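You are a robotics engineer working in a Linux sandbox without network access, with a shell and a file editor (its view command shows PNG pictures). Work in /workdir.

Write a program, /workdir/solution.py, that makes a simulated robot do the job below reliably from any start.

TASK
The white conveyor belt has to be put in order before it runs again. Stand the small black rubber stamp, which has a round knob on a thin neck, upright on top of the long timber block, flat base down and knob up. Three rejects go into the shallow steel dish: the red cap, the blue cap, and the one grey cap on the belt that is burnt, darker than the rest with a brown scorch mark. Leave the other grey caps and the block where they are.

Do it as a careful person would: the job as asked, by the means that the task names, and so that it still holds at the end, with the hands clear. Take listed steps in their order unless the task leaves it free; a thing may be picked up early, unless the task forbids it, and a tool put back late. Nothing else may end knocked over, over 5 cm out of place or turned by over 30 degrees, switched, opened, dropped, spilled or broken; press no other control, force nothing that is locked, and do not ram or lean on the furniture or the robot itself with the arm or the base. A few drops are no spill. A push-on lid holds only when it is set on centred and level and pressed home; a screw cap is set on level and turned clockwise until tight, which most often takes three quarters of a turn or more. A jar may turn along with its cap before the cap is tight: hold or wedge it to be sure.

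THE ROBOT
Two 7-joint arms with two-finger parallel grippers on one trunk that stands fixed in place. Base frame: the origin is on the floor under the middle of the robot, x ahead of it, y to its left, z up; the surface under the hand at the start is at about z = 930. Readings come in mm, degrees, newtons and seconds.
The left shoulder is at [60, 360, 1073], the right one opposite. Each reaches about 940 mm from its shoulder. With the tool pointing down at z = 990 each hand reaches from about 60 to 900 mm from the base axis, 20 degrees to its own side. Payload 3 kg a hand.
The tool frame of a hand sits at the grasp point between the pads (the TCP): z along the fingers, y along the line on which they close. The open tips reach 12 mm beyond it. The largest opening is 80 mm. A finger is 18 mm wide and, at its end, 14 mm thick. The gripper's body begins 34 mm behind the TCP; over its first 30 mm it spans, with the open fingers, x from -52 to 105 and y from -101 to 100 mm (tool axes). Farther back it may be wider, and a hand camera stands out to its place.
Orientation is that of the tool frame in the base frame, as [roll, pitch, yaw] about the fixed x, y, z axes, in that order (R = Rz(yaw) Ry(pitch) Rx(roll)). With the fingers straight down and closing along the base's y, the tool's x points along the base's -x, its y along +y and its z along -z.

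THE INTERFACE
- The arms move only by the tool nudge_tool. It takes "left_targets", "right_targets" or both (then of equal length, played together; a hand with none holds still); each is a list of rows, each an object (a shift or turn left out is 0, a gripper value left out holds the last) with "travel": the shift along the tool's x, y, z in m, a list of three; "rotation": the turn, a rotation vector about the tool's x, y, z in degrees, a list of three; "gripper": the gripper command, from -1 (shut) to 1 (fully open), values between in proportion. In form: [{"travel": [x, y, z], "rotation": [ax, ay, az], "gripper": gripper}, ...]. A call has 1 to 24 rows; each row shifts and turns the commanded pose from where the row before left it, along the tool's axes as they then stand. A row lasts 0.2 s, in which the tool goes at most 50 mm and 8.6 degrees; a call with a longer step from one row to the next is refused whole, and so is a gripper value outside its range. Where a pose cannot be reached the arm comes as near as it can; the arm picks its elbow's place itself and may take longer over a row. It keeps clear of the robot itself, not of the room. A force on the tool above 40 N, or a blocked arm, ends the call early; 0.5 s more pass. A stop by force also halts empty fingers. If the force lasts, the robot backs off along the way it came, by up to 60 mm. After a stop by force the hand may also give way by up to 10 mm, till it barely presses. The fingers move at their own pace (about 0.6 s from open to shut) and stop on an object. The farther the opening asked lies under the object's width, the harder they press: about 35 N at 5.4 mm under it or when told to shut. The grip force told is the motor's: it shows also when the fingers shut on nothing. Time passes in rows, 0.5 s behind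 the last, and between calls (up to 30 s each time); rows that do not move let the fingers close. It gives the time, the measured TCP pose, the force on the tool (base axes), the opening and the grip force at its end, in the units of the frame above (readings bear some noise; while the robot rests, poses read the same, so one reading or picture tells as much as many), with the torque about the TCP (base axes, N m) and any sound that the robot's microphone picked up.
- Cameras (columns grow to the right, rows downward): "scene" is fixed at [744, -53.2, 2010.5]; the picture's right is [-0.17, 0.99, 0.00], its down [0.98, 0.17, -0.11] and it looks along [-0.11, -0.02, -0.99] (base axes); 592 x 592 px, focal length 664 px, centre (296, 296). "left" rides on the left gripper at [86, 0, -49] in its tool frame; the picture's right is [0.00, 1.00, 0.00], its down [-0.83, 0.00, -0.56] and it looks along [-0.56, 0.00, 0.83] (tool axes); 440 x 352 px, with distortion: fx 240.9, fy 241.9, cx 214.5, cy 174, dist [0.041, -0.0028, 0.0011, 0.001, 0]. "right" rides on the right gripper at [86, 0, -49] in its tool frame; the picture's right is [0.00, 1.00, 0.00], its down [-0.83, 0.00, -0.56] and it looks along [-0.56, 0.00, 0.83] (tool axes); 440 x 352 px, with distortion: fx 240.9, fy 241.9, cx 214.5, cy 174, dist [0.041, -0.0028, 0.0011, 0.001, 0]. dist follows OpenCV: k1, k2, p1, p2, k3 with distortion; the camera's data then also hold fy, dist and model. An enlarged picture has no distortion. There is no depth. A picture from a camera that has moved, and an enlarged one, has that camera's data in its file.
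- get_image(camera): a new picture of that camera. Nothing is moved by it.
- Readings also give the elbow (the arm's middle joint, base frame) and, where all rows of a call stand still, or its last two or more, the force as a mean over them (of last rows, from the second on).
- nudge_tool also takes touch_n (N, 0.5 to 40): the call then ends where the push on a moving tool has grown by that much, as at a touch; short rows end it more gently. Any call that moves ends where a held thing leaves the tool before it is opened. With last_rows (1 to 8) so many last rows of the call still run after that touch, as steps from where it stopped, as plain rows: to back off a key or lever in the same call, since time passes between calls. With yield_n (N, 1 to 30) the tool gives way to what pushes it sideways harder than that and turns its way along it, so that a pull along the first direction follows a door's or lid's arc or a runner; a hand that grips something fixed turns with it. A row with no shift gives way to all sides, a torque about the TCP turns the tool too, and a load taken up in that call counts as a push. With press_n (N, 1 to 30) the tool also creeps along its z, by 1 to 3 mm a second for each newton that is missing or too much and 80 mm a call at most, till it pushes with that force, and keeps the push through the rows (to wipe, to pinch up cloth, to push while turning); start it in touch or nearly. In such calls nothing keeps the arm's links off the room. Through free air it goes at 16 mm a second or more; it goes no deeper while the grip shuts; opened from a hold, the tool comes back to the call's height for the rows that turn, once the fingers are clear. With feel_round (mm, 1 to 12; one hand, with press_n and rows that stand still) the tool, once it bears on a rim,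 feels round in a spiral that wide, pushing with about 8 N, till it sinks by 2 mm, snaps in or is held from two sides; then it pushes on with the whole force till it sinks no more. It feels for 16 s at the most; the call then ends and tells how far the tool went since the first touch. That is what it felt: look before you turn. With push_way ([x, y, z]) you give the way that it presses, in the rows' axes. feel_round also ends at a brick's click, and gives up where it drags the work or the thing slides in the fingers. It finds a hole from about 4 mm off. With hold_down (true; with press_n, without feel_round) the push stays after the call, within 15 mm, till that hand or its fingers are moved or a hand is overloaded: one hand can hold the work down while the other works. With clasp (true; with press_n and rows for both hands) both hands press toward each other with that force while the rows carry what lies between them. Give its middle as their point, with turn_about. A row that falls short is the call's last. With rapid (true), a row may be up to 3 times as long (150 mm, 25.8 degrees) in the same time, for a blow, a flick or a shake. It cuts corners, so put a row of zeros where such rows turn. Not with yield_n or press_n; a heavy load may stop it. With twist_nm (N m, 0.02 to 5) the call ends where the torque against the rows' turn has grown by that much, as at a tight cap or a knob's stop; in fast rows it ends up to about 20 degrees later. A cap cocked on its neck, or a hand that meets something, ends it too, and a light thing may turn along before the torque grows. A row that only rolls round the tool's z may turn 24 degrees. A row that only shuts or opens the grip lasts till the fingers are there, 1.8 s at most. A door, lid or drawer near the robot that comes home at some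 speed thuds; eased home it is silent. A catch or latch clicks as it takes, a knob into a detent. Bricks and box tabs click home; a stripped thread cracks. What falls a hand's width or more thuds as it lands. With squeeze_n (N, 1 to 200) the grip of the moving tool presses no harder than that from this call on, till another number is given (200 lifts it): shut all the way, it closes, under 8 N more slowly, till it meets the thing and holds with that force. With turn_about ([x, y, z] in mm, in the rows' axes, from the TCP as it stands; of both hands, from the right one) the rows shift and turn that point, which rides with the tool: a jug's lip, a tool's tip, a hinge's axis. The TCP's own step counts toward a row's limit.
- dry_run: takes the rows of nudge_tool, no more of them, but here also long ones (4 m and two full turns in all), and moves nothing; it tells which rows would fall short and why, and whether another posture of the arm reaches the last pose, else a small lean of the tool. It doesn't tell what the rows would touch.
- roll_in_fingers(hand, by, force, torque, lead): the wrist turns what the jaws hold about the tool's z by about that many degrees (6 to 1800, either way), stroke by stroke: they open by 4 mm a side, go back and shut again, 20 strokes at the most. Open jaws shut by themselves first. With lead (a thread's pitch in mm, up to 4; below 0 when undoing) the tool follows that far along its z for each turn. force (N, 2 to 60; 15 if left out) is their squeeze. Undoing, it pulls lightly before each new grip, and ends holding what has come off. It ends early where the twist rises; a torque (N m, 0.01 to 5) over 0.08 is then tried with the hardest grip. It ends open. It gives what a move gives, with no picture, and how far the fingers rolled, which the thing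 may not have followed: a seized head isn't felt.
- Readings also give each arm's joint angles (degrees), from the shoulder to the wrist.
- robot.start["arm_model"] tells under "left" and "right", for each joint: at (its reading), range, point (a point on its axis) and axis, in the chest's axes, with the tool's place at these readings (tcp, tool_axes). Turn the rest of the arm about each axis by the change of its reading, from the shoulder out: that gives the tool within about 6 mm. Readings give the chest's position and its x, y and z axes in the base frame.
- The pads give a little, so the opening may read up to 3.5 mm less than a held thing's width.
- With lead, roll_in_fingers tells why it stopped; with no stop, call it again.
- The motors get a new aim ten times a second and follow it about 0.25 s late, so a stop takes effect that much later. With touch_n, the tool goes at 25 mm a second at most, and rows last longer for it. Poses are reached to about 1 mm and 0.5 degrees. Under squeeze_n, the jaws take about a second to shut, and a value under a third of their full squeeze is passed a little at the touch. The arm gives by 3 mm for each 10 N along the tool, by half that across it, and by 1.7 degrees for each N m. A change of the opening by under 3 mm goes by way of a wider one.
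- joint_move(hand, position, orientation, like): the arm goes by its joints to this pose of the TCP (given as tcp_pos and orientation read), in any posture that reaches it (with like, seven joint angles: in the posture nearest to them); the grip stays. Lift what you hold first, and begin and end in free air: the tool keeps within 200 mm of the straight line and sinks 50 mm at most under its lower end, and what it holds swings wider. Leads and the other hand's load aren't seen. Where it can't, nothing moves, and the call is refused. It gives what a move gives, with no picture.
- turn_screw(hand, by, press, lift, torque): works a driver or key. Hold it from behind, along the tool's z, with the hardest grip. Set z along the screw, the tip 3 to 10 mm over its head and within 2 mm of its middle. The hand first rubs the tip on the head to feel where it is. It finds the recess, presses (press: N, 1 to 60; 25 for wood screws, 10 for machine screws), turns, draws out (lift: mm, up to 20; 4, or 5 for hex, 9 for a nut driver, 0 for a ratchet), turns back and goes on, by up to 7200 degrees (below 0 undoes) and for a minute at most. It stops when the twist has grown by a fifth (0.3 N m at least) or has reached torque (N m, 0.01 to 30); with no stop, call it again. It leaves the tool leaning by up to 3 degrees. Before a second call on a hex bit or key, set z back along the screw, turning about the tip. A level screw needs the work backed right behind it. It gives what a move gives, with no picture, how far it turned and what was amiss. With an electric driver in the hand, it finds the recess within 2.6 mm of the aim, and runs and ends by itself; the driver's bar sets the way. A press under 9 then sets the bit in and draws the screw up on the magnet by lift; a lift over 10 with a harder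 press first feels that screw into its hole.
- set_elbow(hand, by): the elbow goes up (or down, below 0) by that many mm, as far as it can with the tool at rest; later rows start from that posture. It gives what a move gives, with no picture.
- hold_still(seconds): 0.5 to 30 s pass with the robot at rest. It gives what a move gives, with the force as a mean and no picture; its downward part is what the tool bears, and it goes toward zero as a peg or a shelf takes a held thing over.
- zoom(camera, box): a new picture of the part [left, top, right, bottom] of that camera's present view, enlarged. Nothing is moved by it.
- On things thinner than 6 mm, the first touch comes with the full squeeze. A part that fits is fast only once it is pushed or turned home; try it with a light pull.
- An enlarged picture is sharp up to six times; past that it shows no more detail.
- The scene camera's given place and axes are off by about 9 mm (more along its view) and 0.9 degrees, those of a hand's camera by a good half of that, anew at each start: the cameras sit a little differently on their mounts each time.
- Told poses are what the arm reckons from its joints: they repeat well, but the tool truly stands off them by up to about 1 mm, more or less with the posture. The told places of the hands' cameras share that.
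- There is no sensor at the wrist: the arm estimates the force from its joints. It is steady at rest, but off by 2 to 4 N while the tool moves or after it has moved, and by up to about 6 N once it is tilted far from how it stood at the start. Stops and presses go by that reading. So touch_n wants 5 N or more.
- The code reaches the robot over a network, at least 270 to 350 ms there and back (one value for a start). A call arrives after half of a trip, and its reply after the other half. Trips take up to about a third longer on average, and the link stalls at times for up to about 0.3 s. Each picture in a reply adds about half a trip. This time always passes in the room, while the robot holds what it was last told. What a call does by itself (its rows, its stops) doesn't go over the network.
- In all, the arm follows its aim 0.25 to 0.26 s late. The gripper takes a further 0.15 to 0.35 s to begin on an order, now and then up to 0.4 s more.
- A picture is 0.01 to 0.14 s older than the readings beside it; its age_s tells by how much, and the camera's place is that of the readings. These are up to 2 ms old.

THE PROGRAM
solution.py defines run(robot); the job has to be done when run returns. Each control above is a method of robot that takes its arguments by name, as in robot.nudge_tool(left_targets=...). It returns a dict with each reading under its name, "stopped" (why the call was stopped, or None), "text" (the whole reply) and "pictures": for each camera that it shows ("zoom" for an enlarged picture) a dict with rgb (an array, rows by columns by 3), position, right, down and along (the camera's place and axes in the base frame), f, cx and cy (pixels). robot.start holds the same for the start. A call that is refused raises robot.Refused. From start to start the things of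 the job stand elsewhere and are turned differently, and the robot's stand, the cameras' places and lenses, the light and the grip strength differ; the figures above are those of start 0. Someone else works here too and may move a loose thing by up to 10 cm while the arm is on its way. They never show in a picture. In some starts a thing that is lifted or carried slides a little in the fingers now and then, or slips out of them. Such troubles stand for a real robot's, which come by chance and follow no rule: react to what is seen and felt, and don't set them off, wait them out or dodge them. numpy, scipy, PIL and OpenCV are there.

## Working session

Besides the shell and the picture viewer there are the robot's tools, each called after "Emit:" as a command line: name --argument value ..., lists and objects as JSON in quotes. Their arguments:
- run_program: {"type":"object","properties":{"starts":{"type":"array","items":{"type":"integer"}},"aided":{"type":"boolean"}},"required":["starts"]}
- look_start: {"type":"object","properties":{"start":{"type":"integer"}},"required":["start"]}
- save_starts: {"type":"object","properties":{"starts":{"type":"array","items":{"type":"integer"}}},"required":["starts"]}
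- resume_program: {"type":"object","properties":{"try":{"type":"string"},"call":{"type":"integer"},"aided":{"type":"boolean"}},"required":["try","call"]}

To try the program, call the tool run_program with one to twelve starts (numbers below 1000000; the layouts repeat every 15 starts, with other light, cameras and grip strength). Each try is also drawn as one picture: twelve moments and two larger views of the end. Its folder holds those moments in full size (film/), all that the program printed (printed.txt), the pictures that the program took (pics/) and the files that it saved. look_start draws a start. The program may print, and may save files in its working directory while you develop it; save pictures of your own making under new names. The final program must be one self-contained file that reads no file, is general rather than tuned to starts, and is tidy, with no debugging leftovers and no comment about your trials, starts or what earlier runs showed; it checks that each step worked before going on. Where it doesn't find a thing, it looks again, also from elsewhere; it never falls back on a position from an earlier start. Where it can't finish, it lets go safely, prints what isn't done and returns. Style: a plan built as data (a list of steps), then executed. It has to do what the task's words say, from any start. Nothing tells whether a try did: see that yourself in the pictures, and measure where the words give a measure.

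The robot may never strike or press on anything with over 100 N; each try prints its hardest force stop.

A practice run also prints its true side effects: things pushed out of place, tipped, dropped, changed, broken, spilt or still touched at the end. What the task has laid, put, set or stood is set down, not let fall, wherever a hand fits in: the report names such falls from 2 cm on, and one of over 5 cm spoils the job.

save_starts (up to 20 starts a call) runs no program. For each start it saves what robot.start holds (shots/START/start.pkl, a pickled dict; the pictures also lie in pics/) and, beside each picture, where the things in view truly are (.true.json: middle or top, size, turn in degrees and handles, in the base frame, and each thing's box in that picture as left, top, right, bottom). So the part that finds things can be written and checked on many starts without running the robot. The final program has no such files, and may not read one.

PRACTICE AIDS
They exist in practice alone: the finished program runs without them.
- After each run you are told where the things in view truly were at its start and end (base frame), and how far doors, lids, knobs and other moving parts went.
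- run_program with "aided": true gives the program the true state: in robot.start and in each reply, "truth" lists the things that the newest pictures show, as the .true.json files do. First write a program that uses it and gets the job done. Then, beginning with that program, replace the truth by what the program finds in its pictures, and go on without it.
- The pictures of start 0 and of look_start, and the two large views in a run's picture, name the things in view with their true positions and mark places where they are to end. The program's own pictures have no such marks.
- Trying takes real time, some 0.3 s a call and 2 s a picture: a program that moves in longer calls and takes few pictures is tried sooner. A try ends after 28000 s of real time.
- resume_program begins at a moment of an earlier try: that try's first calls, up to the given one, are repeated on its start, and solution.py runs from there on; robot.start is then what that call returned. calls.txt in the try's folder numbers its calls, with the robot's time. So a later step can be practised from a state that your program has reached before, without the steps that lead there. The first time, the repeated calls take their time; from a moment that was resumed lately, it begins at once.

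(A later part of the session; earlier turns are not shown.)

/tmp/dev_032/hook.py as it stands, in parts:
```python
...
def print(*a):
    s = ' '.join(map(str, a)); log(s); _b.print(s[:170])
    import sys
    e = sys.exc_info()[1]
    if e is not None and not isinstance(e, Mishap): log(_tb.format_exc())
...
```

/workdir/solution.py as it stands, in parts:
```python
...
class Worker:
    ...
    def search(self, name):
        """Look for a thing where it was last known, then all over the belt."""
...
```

```bash
cd /workdir/dev; cat p4_rig.py p5_plan.py
```

```text
from p3_vision import *


# ---------------------------------------------------------------- the robot's controls

FREE_PACE, CARRY_PACE, SWEEP_PACE, SLOW_PACE, FINE_PACE = (45.0, 8.0), (28.0, 6.0), (14.0, 4.0), (5.0, 4.0), (1.5, 2.0)
ROWS_A_CALL = 24
LOAD_BALL = balls([[0, 0, 10]], 60.0)


class Mishap(Exception):
    """Something went otherwise than planned, so that it is time to look and plan again."""
    weight = 1


class DeadEnd(Mishap):
    """Looking or planning has come to nothing."""
    weight = 4


class Hindrance(Mishap):
    """A hand could not get to a pose."""
    weight = 2

    def __init__(self, hand, pose, reason):
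        super().__init__(f"the {hand} hand cannot go on: {reason}")
        self.hand, self.pose = hand, pose


class Rig:
    """The robot's controls, in terms of poses."""

    def __init__(self, robot):
        self.robot, self.reading = robot, robot.start
        self.arms = {hand: Arm(hand, robot.start) for hand in HANDS}
        self.mounts = {camera: np.zeros(6) for camera in MOUNT_DOUBT}
        self.frames = {camera: np.shape(picture["rgb"])[1::-1] for camera, picture in robot.start["pictures"].items()}

    def pose(self, hand):
        pose = shift(self.reading[hand + "_tcp_pos"])
        pose[:3, :3] = Rotation.from_euler("xyz", self.reading[hand + "_orientation"], degrees=True).as_matrix()
        return pose

    def joints(self, hand):
        return np.array(self.reading[hand + "_joint angles"])

    def opening(self, hand):
        return self.reading[hand + "_width"]

    @property
    def stopped(self):
        return self.reading["stopped"]

    def rows(self, hand, poses):
        stops = np.concatenate([self.pose(hand)[None], poses])
        return [{"travel": (step[:3, 3] / 1000).tolist(), "rotation": rotation_vector(step).tolist()}
                for step in np.linalg.inv(stops[:-1]) @ stops[1:]]

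    def nudge(self, hand, rows, **options):
        self.reading = self.robot.nudge_tool(**{hand + "_targets": rows}, **options)
        return self.stopped

    def reaches(self, hand, poses):
        """Whether the arm can go straight from pose to pose."""
        try:
            return "fall short" not in self.robot.dry_run(**{hand + "_targets": self.rows(hand, poses)})["text"]
        except self.robot.Refused:
            return False

    def feel(self, hand, goal, pace, **options):
        """Go straight toward the goal, and tell what stopped the hand, if anything did."""
        rows = self.rows(hand, between(self.pose(hand), goal, *pace))
        for first in range(0, len(rows), ROWS_A_CALL):
            if self.nudge(hand, rows[first:first + ROWS_A_CALL], **options):
                break
        return self.stopped

    def check_stop(self, hand, goal):
        if self.stopped and "left the tool" in self.stopped:
            raise Mishap(f"the {hand} hand has lost what it held")
        if self.stopped:
            raise Hindrance(hand, goal, self.stopped)

    def glide(self, hand, goal, pace=FREE_PACE, **options):
        """Go straight to the goal."""
        if max(gap(self.pose(hand), goal)) < 2:
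            return
        self.feel(hand, goal, pace, **options)
        self.check_stop(hand, goal)
        distance, angle = gap(self.pose(hand), goal)
        if distance > 12 or angle > 6:
            raise Hindrance(hand, goal, "its aim is out of reach")

    def swing(self, hand, goal, joints):
        """Go by the joints, through free air, to the goal in the given posture, or else to a place just short of it."""
        with warnings.catch_warnings():
            warnings.simplefilter("ignore")
            angles = Rotation.from_matrix(goal[:3, :3]).as_euler("xyz", degrees=True)
        inward = unit((self.arms[hand].shoulder - goal[:3, 3]) * [1, 1, 0])
        for short in (0, 10, 25, 45, 70):
            with suppress(self.robot.Refused):
                self.reading = self.robot.joint_move(hand=hand, position=(goal[:3, 3] + short * inward).tolist(),
                                                     orientation=angles.tolist(), like=joints.tolist())
                self.check_stop(hand, goal)
                return True
        return False

    def grip(self, hand, opening, **options):
        """Send the fingers to an opening, and tell where they end."""
        self.nudge(hand, [{"gripper": 2 * opening / FULL_OPENING - 1}, {}, {}], **options)
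        return self.opening(hand)

    def look(self, camera, box=None):
        if box is None:
            picture = self.robot.get_image(camera=camera)["pictures"][camera]
        else:
            picture = self.robot.zoom(camera=camera, box=box)["pictures"]["zoom"]
        spheres, fingers = [], []
        for hand in HANDS:
            pose, opening = self.pose(hand), self.opening(hand)
            if hand == camera:
                fingers = [apply(pose, corners(np.subtract(low, 4), np.add(high, 4)))
                           for low, high in finger_boxes(opening)]
            else:
                spheres += [self.arms[hand].link_balls(self.joints(hand)[None])[0],
                            carry(pose, np.vstack([HAND_BALLS, finger_balls(opening), LOAD_BALL]))]
        return View(camera, picture, self.mounts[camera], np.vstack(spheres), fingers)

    def enlarge(self, view, place, field):
        """An enlarged picture, field mm high, of a place that the camera's present view shows."""
        frame = np.array(self.frames[view.camera])
        size = frame * np.clip(field * view.scale(place) / frame[1], 1 / 6, 1)
        corner = np.clip(view.project(place) - size / 2, 0, frame - size)
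        return self.look(view.camera, np.r_[corner, corner + size].astype(int).tolist())
from p4_rig import *


# ---------------------------------------------------------------- planning

HOVER, LIFT, FLOOR_GAP, PAD_END, PINCH_DEPTH = 70.0, 30.0, 2.5, 12.0, 9.0
OPENINGS = {"stamp": 42.0, "cap": 54.0, "dish": 30.0}
RELEASE_OPENINGS = {"stamp": 44.0, "cap": 48.0, "dish": 24.0}
LAST_LOOK = {"stamp": HOVER, "cap": HOVER, "dish": 2 * HOVER}
RELAY_COST, BASE_HOLD_COST = 3.0, 3.0
ELBOW_ROOM = {"stamp": 60.0, "cap": 60.0, "dish": 100.0}
WAY_ROOM, HOP, WIDE_TURN, BENDS = 16.0, 170.0, 140.0, (0.0, 0.2, -0.2, 0.45, -0.45)
SAFE_LEVEL, SWING = BELT_Z + 230, 50.0
STAMP_ROOM = ((-110, -25, BLOCK_SIZE[2]), (110, 25, BLOCK_SIZE[2] + 80))
HANDY_SPOT = np.array([570.0, 0.0, BELT_Z])
CAMERA_PLACE, CAMERA_SLANT = np.array([86.0, 0.0, -49.0]), 34.2


def lack(value, least, plenty):
    """A cost: none from plenty on, 1 at least, and endless under that."""
    return np.where(value < least, np.inf, (np.maximum(plenty - value, 0) / (plenty - least)) ** 2)


def crowding(places, others):
    """For each place and each other one, the cost of having caps at both."""
    return lack(np.linalg.norm((places[:, None] - others)[..., :2], axis=2), 2 * CAP_RADIUS, 52)


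def outlook(costs, pair_costs, count):
    """For each place, the least cost at which so many more can be chosen along with it."""
    if count == 0:
        return np.zeros(len(costs))
    return np.array([(left + outlook(left, pair_costs, count - 1)).min() for left in costs + pair_costs])


def hand_pose(place, heading, lean):
    """A hand that points down and leans toward the heading, which is also the way that its camera looks."""
    return shift(place) @ turn(Z, heading) @ turn(Y, -np.asarray(lean, float)) @ turn(Y, 180)


def backed(poses, distance=HOVER):
    return poses @ shift(-distance * Z)


def lifted(poses, height=LIFT):
    return shift(height * Z) @ poses


def wall_pinch(around, side, slant, depth=PINCH_DEPTH):
    """Tool poses, in the dish's frame, that pinch its wall; the slant is a lean along the rim."""
    wall = shift([DISH_RADIUS - 1, 0, DISH_HEIGHT]) @ turn(Y, DISH_FLARE) @ DOWN @ shift(np.multiply.outer(depth, Z))
    return turn(Z, around) @ wall @ turn(Z, 90 * side) @ turn(Y, slant)


def stamp_holds():
    """Tool poses in the stamp's frame, with costs and labels: on the knob and, at need, across an end of the base."""
    spin, lean, flip = grid(np.arange(0, 360, 5), np.arange(-48, 79, 6), [0, 180])
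    knob = shift(KNOB_HEIGHT * Z) @ turn(Z, spin) @ turn(Y, 90 + lean) @ turn(Z, flip)
    end, around, side = grid([-31, -28, 28, 31], np.arange(0, 360, 10), [0, 180])
    base = shift(np.outer(end, X) + STAMP_BASE[2] / 2 * Z) @ turn(Z, around) @ turn(X, 90) @ turn(Z, side)
    room = stamp_distance(apply(base, finger_balls(OPENINGS["stamp"])[:, :3])).min(axis=1)
    base_costs = BASE_HOLD_COST + 2 * lack(room, 6, 9) + (np.abs(end) - 28) / 3
    costs, labels = np.r_[((lean - 22) / 50) ** 2, base_costs], np.r_[lean + flip, 1000 + side + np.sign(end)]
    return np.concatenate([knob, base]), costs, labels


def skin_balls(shape):
    return balls(np.vstack(SHAPES[shape]))


@dataclass
class Move:
    """How one hand takes a thing, and in what pose it leaves it at the goal."""
    hand: str
    goal: str
    grasp: np.ndarray
    rest: np.ndarray
    cost: float


class Planner:
    def __init__(self, arms, world):
        self.arms, self.world = arms, world
        self.hindered = {hand: [] for hand in arms}
        self.reserved = np.empty((0, 3))

    def shunned(self, hand, poses):
        """A cost for poses like those at which the hand has been hindered."""
        costs = np.zeros(len(poses))
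        for pose in self.hindered[hand]:
            near = np.linalg.norm(poses[:, :3, 3] - pose[:3, 3], axis=1) < 2 * HOVER
            costs += 4 * near * (np.linalg.norm(rotation_vector(pose[:3, :3].T @ poses[:, :3, :3]), axis=1) < 30)
        return costs

    def strain(self, hand, poses, costs, opening, held=None):
        """Add to the costs how tight each pose is for the hand and the arm; also gives the postures."""
        arm, clearance = self.arms[hand], self.world.clearance
        joints = np.zeros((len(poses), 7))
        hovering = backed(poses, LAST_LOOK[shape_of(held)] if held else HOVER)
        slack = np.min([arm.slack(stage) for stage in (poses, hovering, lifted(poses))], axis=0)
        costs = costs + 2 * lack(slack, 3, 40) + self.shunned(hand, poses)
        fingers = finger_balls(opening)
        whole = np.vstack([HAND_BALLS, fingers])
        tests = (lambda at: 3 * lack(clearance(carry(at, fingers), [held], floor_slack=30), 1.5, 14),
                 lambda at: 3 * lack(clearance(carry(at, HAND_BALLS), [held]), 3, 22),
                 lambda at: lack(clearance(carry(backed(at, HOVER / 2), whole), [held]), 3, 10))
        for test in tests:
            alive = np.isfinite(costs)
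            if alive.any():
                costs[alive] += test(poses[alive])
        alive = np.isfinite(costs)
        if alive.any():
            joints[alive], more = self.postures(hand, poses[alive])
            costs[alive] += more
        return costs, joints

    def postures(self, hand, poses):
        """The arm's postures for tool poses, and how tight each is for its joints and links."""
        arm = self.arms[hand]
        joints, reached = arm.solve(poses)
        links, withdrawn = arm.link_balls(joints), arm.link_balls(arm.solve(backed(poses), joints, 15)[0])
        return joints, (np.where(reached, 0, np.inf) + lack(arm.freedom(joints), 6, 30)
                        + lack(np.minimum(self.world.arm_room(links), self.world.arm_room(withdrawn)), 0, 30)
                        + lack(self.world.clearance(links[:, 3:]), -20, 30).clip(max=1) * 2)

    @staticmethod
    def grasps(thing):
        """Tool poses that take hold of a thing, their costs, and a label that is the same for like holds."""
        if thing.shape == "stamp":
            poses, costs, labels = stamp_holds()
            poses = thing.pose @ poses
            costs += 6 * poses[:, 2, 1] ** 2 + lack(-poses[:, 2, 2], 0.15, 0.5)
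        elif thing.shape == "dish":
            around, side, slant = grid(np.arange(0, 360, 10), [-1, 1], [-30, -15, 0, 15, 30])
            return thing.pose @ wall_pinch(around, side, slant), (slant / 30) ** 2, around // 30 + 12 * side
        else:
            heading, labels = grid(np.arange(0, 360, 10), np.arange(-42, 43, 7))
            poses, costs = hand_pose(np.tile(thing.place, (len(heading), 1)), heading, labels), (labels / 30) ** 2
        wide = OPENINGS[thing.shape] / 2 + 14
        tips = apply(poses, corners((-9, -wide, PAD_END), (9, wide, PAD_END)))
        rise = np.maximum(thing.floor + FLOOR_GAP - tips[..., 2].min(axis=1), 0)
        upward = poses[:, 2, :3] * [1, 0, 1]
        offset = upward * (rise / np.maximum((upward ** 2).sum(axis=1), 1e-3))[:, None]
        return poses @ shift(offset), costs + 2 * lack(PAD_END + offset[:, 2], 3, 9), labels

    def holds(self, name):
        """The feasible holds on a thing as (cost, hand, tool pose, posture), the best first."""
        thing = self.world.things[name]
        poses, costs, labels = self.grasps(thing)
        options = []
        for hand in HANDS:
            totals, joints = self.strain(hand, poses, costs, OPENINGS[thing.shape], name)
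            bests = {np.where(labels == label, totals, np.inf).argmin() for label in np.unique(labels)}
            options += [(totals[best], hand, poses[best], joints[best]) for best in bests if np.isfinite(totals[best])]
        return sorted(options, key=lambda option: option[0])

    def lies_past_block(self, name):
        """Whether the arm that fetches a thing would pass where the stamp is to stand."""
        for _, hand, grasp, joints in self.holds(name)[:1]:
            arm = np.vstack([self.arms[hand].link_balls(joints[None])[0], carry(grasp, HAND_BALLS)])
            arm = carry(np.linalg.inv(self.world.things["block"].pose), arm)
            return bool((box_distance(arm[:, :3], *STAMP_ROOM) - arm[:, 3]).min() < 20)
        return False

    def spots_on_block(self):
        """Upright poses along the block's top, and their costs."""
        along, yaw = grid(np.arange(-90, 91, 30), np.arange(0, 360, 10))
        poses = self.world.things["block"].pose @ shift(np.outer(along, X) + BLOCK_SIZE[2] * Z) @ turn(Z, yaw)
        return poses, (along / 80) ** 2 + 1.5 * np.sin(np.radians(yaw)) ** 2

    def access(self, name, places):
        """How hard it is, at best, to set a cap down at each of the places."""
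        spot, heading, lean = grid(np.arange(len(places)), np.arange(0, 360, 30), [-28, 0, 28])
        poses = hand_pose(places[spot.astype(int)] + 15 * Z, heading, lean)
        costs = [self.strain(hand, poses, (lean / 30) ** 2, RELEASE_OPENINGS["cap"], name)[0] for hand in HANDS]
        return np.min(costs, axis=0).reshape(len(places), -1).min(axis=1)

    def spots_in_dish(self, name):
        """Free places in the dish, best those that leave handy ones for the caps to come; failing all, on top."""
        world, middle = self.world, np.r_[self.world.things["dish"].place[:2], DISH_FLOOR]
        places = middle + np.vstack([ring(33, 0, 12), ring(20, 0, 6)])
        others = [world.things[other].place for other in world.caps_in_dish() if other != name]
        costs = crowding(places, np.reshape(others, (-1, 3))).sum(axis=1) + np.repeat([0.0, 0.7], [12, 6])
        to_come = len(REJECTS) - 1 - len(others)
        if to_come:
            later = outlook(costs + self.access(name, places), crowding(places, places), to_come).clip(max=99)
            costs += (later - later.min()).clip(max=8)
        places, costs = np.vstack([places, middle + ring(20, CAP_HEIGHT, 6)]), np.r_[costs, np.full(6, 12.0)]
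        spot, yaw = grid(np.arange(len(places)), np.arange(0, 360, 20))
        return shift(places[spot.astype(int)]) @ turn(Z, yaw), costs[spot.astype(int)]

    def spots_on_belt(self, name):
        """Free places that both hands reach with ease, clear of the reserved ones and of the dish's home."""
        world, least = self.world, ELBOW_ROOM[shape_of(name)]
        places = HANDY_SPOT + np.column_stack(grid(np.arange(-100, 151, 50), np.arange(-200, 201, 50), [0]))
        kept = [*self.reserved, *([] if name == "dish" or world.dish_home is None else [world.dish_home[:3, 3]])]
        room = np.min([world.clearance(balls(places + 20 * Z)[:, None], [name], floor_slack=999),
                       *(np.linalg.norm(places - place, axis=1) - DISH_RADIUS for place in kept)], axis=0)
        costs = ((places - HANDY_SPOT) ** 2).sum(axis=1) / 150 ** 2 + 4 * lack(room, least, least + 80)
        best, yaw = grid(np.argsort(costs)[:10], np.arange(0, 360, 20))
        return shift(places[best.astype(int)]) @ turn(Z, yaw), costs[best.astype(int)]

    def spots_at_home(self):
        """The dish's poses in its own place, if that is free; the less turned the better."""
        yaw, home = np.arange(-180, 180, 10), self.world.dish_home
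        room = self.world.clearance(balls([home[:3, 3] + 20 * Z], DISH_RADIUS)[None], ["dish"], 999, guard=-999)[0]
        return home @ turn(Z, yaw), (yaw / 20) ** 2 + lack(room, -5, 0)

    def rests(self, name, goal):
        """Poses in which a thing may be left at the goal, and their costs."""
        if goal in ("block", "home"):
            return self.spots_on_block() if goal == "block" else self.spots_at_home()
        thing = self.world.things[name]
        spots, costs = self.spots_in_dish(name) if goal == "dish" else self.spots_on_belt(name)
        return spots @ shift(-thing.place * [1, 1, 0] - thing.floor * Z) @ thing.pose, costs

    def release(self, name, rests, hand, hold, joints):
        """The best tool pose for letting go in one of the rests, and its cost; hold is the thing's pose in the tool."""
        poses = rests[0] @ np.linalg.inv(hold)
        costs, postures = self.strain(hand, poses, rests[1], RELEASE_OPENINGS[shape_of(name)], name)
        costs += (np.abs(postures - joints).max(axis=1) / 150) ** 2
        return poses[costs.argmin()], costs.min()

    def move(self, name, goal):
        """The best way to bring a thing to the goal in one go, or None."""
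        rests, best = self.rests(name, goal), None
        for cost, hand, grasp, joints in self.holds(name):
            if best is None or cost + rests[1].min() < best.cost:
                hold = np.linalg.inv(grasp) @ self.world.things[name].pose
                release, more = self.release(name, rests, hand, hold, joints)
                if cost + more < (np.inf if best is None else best.cost):
                    best = Move(hand, goal, grasp, release @ hold, cost + more)
        return best

    def next_move(self, name, goal):
        """The move to the goal or, where two moves are much the easier, to a handier place on the belt; or None."""
        direct = self.move(name, goal)
        relay = None if direct and direct.cost < RELAY_COST else self.move(name, "belt")
        if relay is None:
            return direct
        thing = self.world.things[name]
        self.world.things[name] = replace(thing, pose=relay.rest, floor=BELT_Z)
        onward = self.move(name, goal)
        self.world.things[name] = thing
        if onward and (direct is None or relay.cost + onward.cost + RELAY_COST < direct.cost):
            return relay
        return direct

    def raised(self, hand, pose, rise):
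        """The pose lifted by so much, and drawn in as far as the arm's length asks."""
        arm = self.arms[hand]
        if rise <= 0:
            return pose
        inward = unit((arm.shoulder - pose[:3, 3]) * [1, 1, 0])
        options = shift(np.outer(np.arange(0, 400, 5), inward) + rise * Z) @ pose
        return options[np.argmax(arm.slack(options) > min(20, arm.slack(pose)))]

    def aloft(self, hand, pose, spheres):
        """The pose raised till the spheres and the wrist stand above everything on the belt."""
        return self.raised(hand, pose, SAFE_LEVEL - lowest(carry(pose, np.vstack([spheres, WRIST_BALL]))))

    def routes(self, hand, start, goal, spheres, skip):
        """Clear ways of straight legs from start to goal, the lowest first; some bend round what stands between.

        Halfway through a wide turn the tool faces as the joints would have it, so that the wrist is not wound up.
        """
        arm, ends = self.arms[hand], np.array([start, goal])
        tightest = self.world.clearance(carry(ends, spheres), skip).min() - 1
        aside, wide = np.cross(Z, goal[:3, 3] - start[:3, 3]), gap(start, goal)[1] > WIDE_TURN
        facing = arm.forward(arm.solve(ends)[0].mean(axis=0)[None])[0][0] if wide else partway(start, goal, [0.5])[0]
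        for height, bend in product(np.arange(ends[:, 2, 3].min(), BELT_Z + 400, 15), BENDS):
            first, last = (self.raised(hand, end, height - end[2, 3]) for end in ends)
            middle = shift((first[:3, 3] + last[:3, 3]) / 2 + bend * aside - facing[:3, 3]) @ facing
            if bend and (np.linalg.norm(aside) < 160 or arm.slack(middle) < 10):
                continue
            stops = [start, first, *([middle] if bend or wide else []), last, goal]
            legs = [between(a, b, 15, 6) for a, b in zip(stops, stops[1:])]
            steps = np.arange(sum(map(len, legs[1:-1])))
            from_ends = np.pad(np.minimum(steps + 1, steps[::-1]), (len(legs[0]), len(legs[-1])))
            room = self.world.clearance(carry(np.concatenate(legs), spheres), skip)
            if np.all(room > np.minimum(tightest + 3 * from_ends, WAY_ROOM)):
                yield np.array(stops[1:])

    def spares_arm(self, hand, joints, stops):
        """Whether the arm's links stay clear as it follows the tool from a posture straight from stop to stop."""
        arm, postures = self.arms[hand], [joints]
        stops = [arm.forward(joints[None])[0][0], *stops]
        for pose in np.concatenate([between(a, b, 60, 15) for a, b in zip(stops, stops[1:])]):
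            postures.append(arm.solve(pose[None], postures[-1], 15)[0][0])
        room = self.world.arm_room(arm.link_balls(np.array(postures)))
        return room.min() > min(room[0], 0) - 5

    def doorstep(self, start, goal, spheres, skip):
        """A clear pose, still at the start's height, from which it is only a hop to a far goal; or None."""
        way = (goal[:3, 3] - start[:3, 3]) * [1, 1, 0]
        if np.linalg.norm(way) < HOP + 60:
            return None
        pose = shift(start[:3, 3] + way - HOP * unit(way) - goal[:3, 3]) @ goal
        return pose if self.world.clearance(carry(pose, spheres), skip) > WAY_ROOM else None

    def flight(self, hand, joints, goal, spheres):
        """Poses and postures, a short swing apart, that lead aloft from a posture to a place over the goal."""
        arm, over = self.arms[hand], self.aloft(hand, goal, spheres)
        last = arm.solve(over[None], arm.solve(goal[None])[0])[0][0]
        way = np.linspace(joints, last, 2 + int(np.abs(last - joints).max() / SWING))[1:]
        poses = np.array([*(self.aloft(hand, pose, spheres) for pose in arm.forward(way)[0][:-1]), over])
        return poses, arm.solve(poses, way)[0]

    def viewpoints(self, place, distance):
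        """Hands and poses from which a hand's camera sees a place, each from another side, the best first."""
        far, slant, heading = grid(distance * np.array([1, 1.3, 1.7]), [10, 25, 40, 55], np.arange(0, 360, 15))
        poses = (hand_pose(np.tile(place, (len(far), 1)), heading, slant - CAMERA_SLANT)
                 @ shift(-CAMERA_PLACE - np.outer(far, turn(Y, -CAMERA_SLANT)[:3, 2])))
        room = self.world.clearance(carry(poses, np.vstack([HAND_BALLS, finger_balls(FULL_OPENING)])))
        costs = (slant / 35) ** 2 + 2 * (far / distance - 1) + lack(room, 30, 60)
        costs[self.world.hidden(place, apply(poses, CAMERA_PLACE[None])[:, 0], 4)] = np.inf
        totals = np.array([self.strain(hand, poses, costs, FULL_OPENING)[0] for hand in HANDS])
        while np.isfinite(totals.min()):
            hand, best = np.unravel_index(totals.argmin(), totals.shape)
            yield HANDS[hand], poses[best]
            totals[:, np.cos(np.radians(heading - heading[best])) > 0.4] = np.inf
```

```bash
cd /workdir/dev; cat p6_rake.py; python3 - <<'E'
import ast,re,collections
src=open('/workdir/solution.py').read()
t=ast.parse(src)
names=collections.Counter(re.findall(r'\b\w+\b',src))
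for n in ast.walk(t):
    if isinstance(n,(ast.FunctionDef,ast.ClassDef)) and names[n.name]<2: print('unused',n.name)
for n in t.body:
    if isinstance(n,ast.Assign):
        for x in ast.walk(n.targets[0]):
            if isinstance(x,ast.Name) and names[x.id]<2: print('unused',x.id)
    if isinstance(n,(ast.Import,ast.ImportFrom)):
        for a in n.names:
            if names[a.asname or a.name]<2: print('unused import',a.name)
print([l for l in src.split('\n') if re.search(r'open\(|pickle|truth|#(?! --)',l)])
E
```

```text
from p5_plan import *


# ---------------------------------------------------------------- planning to draw in a stamp that no hand reaches
#
# The empty dish serves as a rake: pinched by its wall and stood on edge, it reaches past the fingers.
# Its blade is the part that is low enough to meet the lying stamp. Places on the belt are complex numbers here.

RAYS = np.exp(2j * np.pi * np.arange(24) / 24)
STAMP_DISCS = np.array([*((x, 0, z, 3) for x, z in product((-28, 28), (3, 17))),
                        *((x, 0, 10, 10) for x in (-21, -10, 0, 10, 21)), (0, 0, 48, 5), (0, 0, KNOB_HEIGHT, 11)])
STAMP_CENTRE, STAMP_GYRATION = 16.0, 34.0
BLADE_TOP, RUN_UP, SKIP_HEIGHTS = 26.0, 8.0, np.arange(38.0, 100.0, 10.0)
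AIM_ERRORS, FRICTION_ANGLES = np.array([-4.0, 0.0, 4.0]), np.radians([36, 22, 36])
EASY_REACH, PASSING_ROOM, HAND_ROOM, DETOUR, ELBOW_RADIUS = 790.0, 40.0, 80.0, 0.6, 80.0
SEARCH_STAGES = ((12, 45, 0.6), (6, 35, 1.2), (4, 70, 3.0))
MOVABLE = ("stamp", "dish", *REJECTS)


def planar(points):
    return points[..., 0] + 1j * points[..., 1]


def spatial(places, z=0.0):
    return np.stack(np.broadcast_arrays(places.real, places.imag, z), axis=-1)


def along_rays(places):
    return np.stack([places.real, places.imag], axis=-1) @ np.array([RAYS.real, RAYS.imag])


def blades(tilt, height):
    """For dishes so tilted and so high over the belt: how far the blade extends along each ray, and the dish's z."""
    sine, cosine = np.sin(np.radians(tilt))[:, None], np.cos(np.radians(tilt))[:, None]
    z, radius = np.array(DISH_PROFILE).T
    lows = z * cosine - radius * sine
    room = BLADE_TOP - height[:, None] - lows + lows.min(axis=1, keepdims=True)
    angles = np.arccos(np.clip(1 - room / (radius * sine), -1, 1))[..., None] * np.linspace(-1, 1, 9)
    arcs = (z * sine)[..., None] + radius[:, None] * (np.cos(angles) * cosine[..., None] + 1j * np.sin(angles))
    extents = np.where(room[..., None] >= 0, along_rays(arcs).max(axis=2), -999).max(axis=1)
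    return extents, BELT_Z + height - lows.min(axis=1)


def extent_toward(extents, directions):
    angles = np.abs(np.angle(RAYS / directions[:, None]))
    return (extents * np.maximum(1 - angles / np.angle(RAYS[1]), 0)).sum(axis=1)


def pushed(discs, centre, extents, ways, friction, steps=60):
    """The stamp's discs, step by step, as blades go their ways: it slides with friction and without momentum."""
    each, radii, step, ahead = np.arange(len(ways)), STAMP_DISCS[:, 3], ways / steps, ways / np.abs(ways)
    for count in range(1, steps + 1):
        discs, centre = discs - step[:, None], centre - step
        beyond = along_rays(discs) - extents[:, None]
        gaps = beyond.max(axis=2) - radii
        deepest = gaps.argmin(axis=1)
        normal = RAYS[beyond[each, deepest].argmax(axis=1)]
        lever = 1j * (discs[each, deepest] - radii[deepest] * normal - centre) / STAMP_GYRATION
        sticking = ahead - lever * (lever.conj() * ahead).real / (1 + np.abs(lever) ** 2)
        force = normal * np.exp(1j * np.clip(np.angle(sticking / normal), -friction, friction))
        spin = (lever.conj() * force).real
        size = np.maximum(-gaps[each, deepest], 0) / np.maximum(((force + lever * spin) / normal).real, 0.4)
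        turned = (discs - centre[:, None]) * np.exp(1j * size * spin / STAMP_GYRATION)[:, None]
        centre = centre + size * force
        discs = centre[:, None] + turned
        yield discs + count * step[:, None]


def corner_distance(aside, over):
    return np.where((aside > 0) & (over > 0), np.hypot(aside, over), np.maximum(aside, over))


def grazing_distance(caps, points, ways):
    """The least gap to the caps that each set of points has as it goes its level way."""
    places = planar(np.reshape([cap.place for cap in caps], (-1, 3)))
    shares = (places - planar(points)[..., None]) / ways[:, None, None]
    aside = np.abs(shares - shares.real.clip(0, 1)).min(axis=2, initial=99) * np.abs(ways)[:, None]
    return corner_distance(aside - CAP_RADIUS, points[..., 2] - BELT_Z - CAP_HEIGHT - 3).min(axis=1)


def passing_distance(block, spheres, ways):
    """The least gap to the block that each set of spheres has as it goes its level way."""
    points, axis = spheres[..., :3] - block.place, planar(block.pose[:3, 0])
    half = (ways / axis)[:, None] / 2
    places, across = planar(points) / axis + half, 1j * half / np.abs(half)
    length, width, height = BLOCK_BOX[1]
    breadth = length * np.abs(across.real) + width * np.abs(across.imag)
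    aside = np.max([np.abs(places.real) - np.abs(half.real) - length, np.abs(places.imag) - np.abs(half.imag) - width,
                    np.abs((places / across).real) - breadth], axis=0)
    return (corner_distance(aside, points[..., 2] - height) - spheres[..., 3]).min(axis=1)


def breed(rate, low, high, chance, size=48):
    """Differential evolution in families, each of which starts between its own bounds; gives their best members.

    From stage to stage the worse families die out, and rate is told to be stricter.
    """
    def rated(numbers, bounds, strictness):
        return rate(numbers.reshape(-1, low.shape[1]), bounds.ravel(), strictness).reshape(bounds.shape)

    members = chance.uniform(low[:, None], high[:, None], (len(low), size, low.shape[1]))
    for families, generations, strictness in SEARCH_STAGES:
        costs = rated(members, np.full(members.shape[:2], np.inf), strictness)
        alive, rows = costs.min(axis=1).argsort()[:families], np.arange(families)[:, None]
        members, costs = members[alive], costs[alive]
        for _ in range(generations):
            ranked = members[rows, costs.argsort(axis=1)]
            leader, one, other = (ranked[rows, chance.integers(0, among, costs.shape)]
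                                  for among in (size // 4, size, size))
            trials = members + chance.uniform(0.3, 0.9, (families, size, 1)) * (leader - members + one - other)
            trials = trials.clip(low.min(axis=0), high.max(axis=0))
            tried = rated(trials, costs, strictness)
            members, costs = np.where((tried < costs)[..., None], trials, members), np.minimum(tried, costs)
    return members[rows, costs.argsort(axis=1)[:, :size // 4]].reshape(-1, low.shape[1])


@dataclass
class Stroke:
    """One straight sweep of the dish: the stamp's place, the tool's first pose and way, and the dish's pose in it."""
    hand: str
    place: np.ndarray
    start: np.ndarray
    way: np.ndarray
    hold: np.ndarray
    cost: float
    skip: float = 0.0

    @property
    def end(self):
        return shift(self.way) @ self.start

    @property
    def lane(self):
        return self.place + np.outer(np.linspace(0, 1, 8), self.way)


class RakePlanner(Planner):
    def __init__(self, arms, world):
        super().__init__(arms, world)
        self.chance = np.random.default_rng(0)

    def remoteness(self, discs):
        """How far a stamp, given by its discs, has to go for an easy grasp: inward, and aside to pass the block."""
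        middle, block = (discs[..., :4].mean(axis=-1) + 2 * discs[..., -1]).ravel() / 3, self.world.things["block"]
        sphere, needs = balls(spatial(middle, -999))[:, None], []
        for arm in self.arms.values():
            inward = planar(arm.shoulder) - middle
            aside = np.maximum(PASSING_ROOM - passing_distance(block, sphere, 250 * inward / np.abs(inward)), 0)
            needs.append(np.maximum(np.abs(inward) - EASY_REACH, 0) + DETOUR * aside)
        hemmed = np.maximum(HAND_ROOM - block.distance(spatial(middle, BELT_Z + 15)), 0) / 2
        return (np.min(needs, axis=0) + hemmed).reshape(discs.shape[:-1])

    def swung_up(self, stroke, pose):
        """A pose raised by a stroke's skip; turned about the shoulder, it stays as well in reach."""
        shoulder = self.arms[stroke.hand].shoulder
        away = pose[:3, 3] - shoulder
        swing = turn(np.cross(away, Z), np.degrees(stroke.skip / np.linalg.norm(away)))
        return shift(shoulder) @ swing @ shift(-shoulder) @ pose

    def with_skip(self, stroke):
        """The stroke with the least skip at which the dish passes over the stamp and the hand clears the block."""
        bulk = np.vstack([HAND_BALLS, carry(stroke.hold, skin_balls("dish"))])
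        for skip in SKIP_HEIGHTS:
            stroke = replace(stroke, skip=skip)
            way = between(self.swung_up(stroke, stroke.start), self.swung_up(stroke, stroke.end), 10, 5)
            if self.world.clearance(carry(way, bulk), MOVABLE).min() > WAY_ROOM:
                break
        return stroke

    def laid_out(self, numbers):
        """From a sweep's numbers: the dish's pose just behind the stamp, the tool's, the way, and the blade."""
        heading, length, yaw, tilt, share, height, around, slant, depth, flip = numbers.T
        stamp = self.world.things["stamp"]
        extents, z = blades(tilt, height)
        facing, ahead = np.exp(1j * np.radians(yaw)), np.exp(1j * np.radians(heading))
        left, right = (extent_toward(extents, side * ahead / facing) for side in (1j, -1j))
        place = planar(apply(stamp.pose, STAMP_CENTRE * Z[None]))[0] + 1j * ahead * (right - share * (left + right))
        discs = (planar(apply(stamp.pose, STAMP_DISCS[:, :3])) - place[:, None]) / facing[:, None]
        gaps = along_rays(discs) - extents[:, None] - STAMP_DISCS[:, 3:] - RUN_UP
        closing = along_rays(ahead / facing)[:, None]
        run = np.where(closing > 0.02, gaps / np.maximum(closing, 0.02), -999).max(axis=2).min(axis=1)
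        dishes = shift(spatial(place + run.clip(-200, 60) * ahead, z)) @ turn(Z, yaw) @ turn(Y, tilt)
        tools = dishes @ wall_pinch(around, 1, slant, depth) @ turn(Z, 180.0 * (flip > 0))
        return dishes, tools, length * ahead, extents

    def trails(self, dishes, ways, extents):
        """The stamp's discs after each fifth of each sweep, for each of a few errors of aim and frictions."""
        points = planar(apply(self.world.things["stamp"].pose, np.vstack([STAMP_DISCS[:, :3], STAMP_CENTRE * Z])))
        places = (planar(dishes[:, :3, 3]) + np.outer(AIM_ERRORS, 1j * ways / np.abs(ways))).reshape(-1, 1)
        facing, count = np.tile(planar(dishes[:, :3, 1]) / 1j, len(AIM_ERRORS)), len(AIM_ERRORS)
        points = (points - places) / facing[:, None]
        steps = list(pushed(points[:, :-1], points[:, -1], np.tile(extents, (count, 1)), np.tile(ways, count) / facing,
                            FRICTION_ANGLES.repeat(len(ways))))
        return (np.array(steps[11::12]) * facing[:, None] + places).reshape(5, count, len(ways), len(STAMP_DISCS))

    def rate_strokes(self, hand, numbers, bounds=np.inf, strictness=1.0):
        """What each sweep leaves to do and how tight it is, and whether it is sound; rated only as far as its bound."""
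        world, arm, block = self.world, self.arms[hand], self.world.things["block"]
        discs = planar(apply(world.things["stamp"].pose, STAMP_DISCS[:, :3]))
        dishes, tools, ways, extents = self.laid_out(numbers)
        costs = (PINCH_DEPTH - numbers[:, 8]) / 6 + (numbers[:, 5] / 13) ** 2 + np.abs(ways) / 400
        costs += 6 * (numbers[:, 4] - 0.5) ** 2
        sound, some = np.ones(len(costs), bool), np.ones(len(costs), bool)

        def need(values, least, plenty, weight=1.0):
            costs[some] += weight * lack(np.maximum(values, least), least, plenty)
            costs[some] += strictness * np.maximum(least - values, 0)
            sound[some] &= values > least - 0.5
            return costs < bounds

        ends = np.array([tools, shift(spatial(ways)) @ tools])
        need(np.degrees(np.arcsin(-tools[:, 2, 2])), 12, 30)
        need(arm.wrist_freedom(ends).min(axis=0) / 4, 6, 10)
        need(world.guard_distance(balls(arm.elbow(tools), ELBOW_RADIUS)[:, None]), 0, 20)
        some = need(arm.slack(ends).min(axis=0), 1.5, 10)
        rim = carry(dishes[some], skin_balls("dish"))
        need(passing_distance(block, rim, ways[some]), 3, 8)
        need(grazing_distance(world.greys, rim, ways[some]), 6, 35, 5)
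        need(np.minimum(world.inside(rim), world.inside(rim[..., :3] + spatial(ways[some, None]))).min(axis=1), 10, 25)
        lane = spatial(discs.mean() + 0.2 * ways[some, None], BELT_Z)
        some = need(grazing_distance(world.greys, lane, 0.8 * ways[some]), 15, 85, 8)
        body = carry(tools[some], np.vstack([HAND_BALLS, finger_balls(3)]))
        need(lowest(body) - BELT_Z, 28, 40)
        need(lowest(carry(np.linalg.inv(dishes[some]) @ tools[some], HAND_BALLS)), 10, 22)
        some = need(passing_distance(block, body, ways[some]), -2, 8)
        trails = self.trails(dishes[some], ways[some], extents[some])
        before, left = self.remoteness(discs), self.remoteness(trails[-1]).mean(axis=0)
        costs[some] += left / 15
        need((before - left) / 2, min(4, before / 4), 10)
        need(np.abs(trails[-1] - planar(world.dish_home[:3, 3])).min(axis=(0, 2)) / 3, 30, 45)
        trails = spatial(trails, BELT_Z + 15)
        spheres = balls(trails.reshape(-1, 3), 10).reshape(*trails.shape[:-1], 4)
        need(world.clearance(spheres, ("block", *MOVABLE), 99).min(axis=(0, 1)), -6, 45, 12)
        need(block.distance(trails[2:]).min(axis=(0, 1, 3)), 0, 10)
        return costs, sound

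    def stroke(self, hand):
        """The best sweep that a search finds for a hand, or None.

        A sweep is told by its heading and length; the dish's yaw and tilt, the part of its blade that meets the stamp,
        and its height; the pinch's place on the rim, its slant and depth, and which way round the hand is.
        """
        stamp = self.world.things["stamp"]
        inward = bearing(self.arms[hand].shoulder - stamp.place)
        bounds = np.array([[(inward - 110, inward + 110), (50, 340), (inward + yaw, inward + yaw + 40), (30, 100),
                            (0, 1), (5, 15), (around, around + 130), (-36, 36), (2, PINCH_DEPTH), (-1, 1)]
                           for yaw, around in product(range(-120, 120, 40), (50, 180))], float)
        numbers = breed(lambda *given: self.rate_strokes(hand, *given)[0], bounds[..., 0], bounds[..., 1], self.chance)
        costs, sound = self.rate_strokes(hand, numbers)
        dishes, tools, ways, _ = self.laid_out(numbers)
        for poses in (tools, shift(spatial(ways)) @ tools):
            costs += np.where(sound, self.postures(hand, poses)[1] / 2, np.inf) + self.shunned(hand, poses)
        best = costs.argmin()
        if np.isinf(costs[best]):
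            return None
        hold = np.linalg.inv(tools[best]) @ dishes[best]
        return self.with_skip(Stroke(hand, stamp.place, tools[best], spatial(ways[best]), hold, costs[best]))

    def best_stroke(self):
        """The best sweep of three searches, two of them for the nearer hand; or None."""
        place = self.world.things["stamp"].place
        near, far = sorted(HANDS, key=lambda hand: np.linalg.norm(place - self.arms[hand].shoulder))
        return min(filter(None, map(self.stroke, (near, near, far))), key=lambda stroke: stroke.cost, default=None)

    def gate(self, stroke):
        """Where the dish enters and leaves a stroke's lane: over whichever end is the nearer to the dish."""
        ends, dish = (stroke.start, stroke.end), self.world.things["dish"]
        return self.swung_up(stroke, min(ends, key=lambda end: np.linalg.norm(end[:3, 3] - dish.place)))

    def fetch(self, stroke):
        """The best way to pinch the dish as a stroke needs it, or None."""
        dish, gate = self.world.things["dish"], self.gate(stroke)
        grasps = dish.pose @ turn(Z, np.arange(0, 360, 5)) @ np.linalg.inv(stroke.hold)
        turns = np.linalg.norm(rotation_vector(gate[:3, :3].T @ grasps[:, :3, :3]), axis=1)
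        costs, joints = self.strain(stroke.hand, grasps, (turns / 90) ** 2, OPENINGS["dish"], "dish")
        costs += (np.abs(joints - self.postures(stroke.hand, gate[None])[0]).max(axis=1) / 100) ** 2
        best = costs.argmin()
        return Move(stroke.hand, "home", grasps[best], dish.pose, costs[best]) if costs[best] < np.inf else None
['# Each shape is a list of convex parts, given by their corner points.', '# The ways in which a shape can rest on a level surface.', '#', '# The empty dish serves as a rake: pinched by its wall and stood on edge, it reaches past the fingers.', '# Its blade is the part that is low enough to meet the lying stamp. Places on the belt are complex numbers here.']
```

```bash
cd /workdir; cp solution.py /tmp/final_a.py; md5sum solution.py; tail -5 solution.py
```

```text
d6dc7cd065efd84cb6bdef7149582cb8  solution.py
def run(robot):
    worker = Worker(robot)
    done = {step.what: execute(worker, step) for step in PLAN}
    undone = [what for what, worked in done.items() if not worked]
    print("Not done: " + "; ".join(undone) if undone else "All done.")
```

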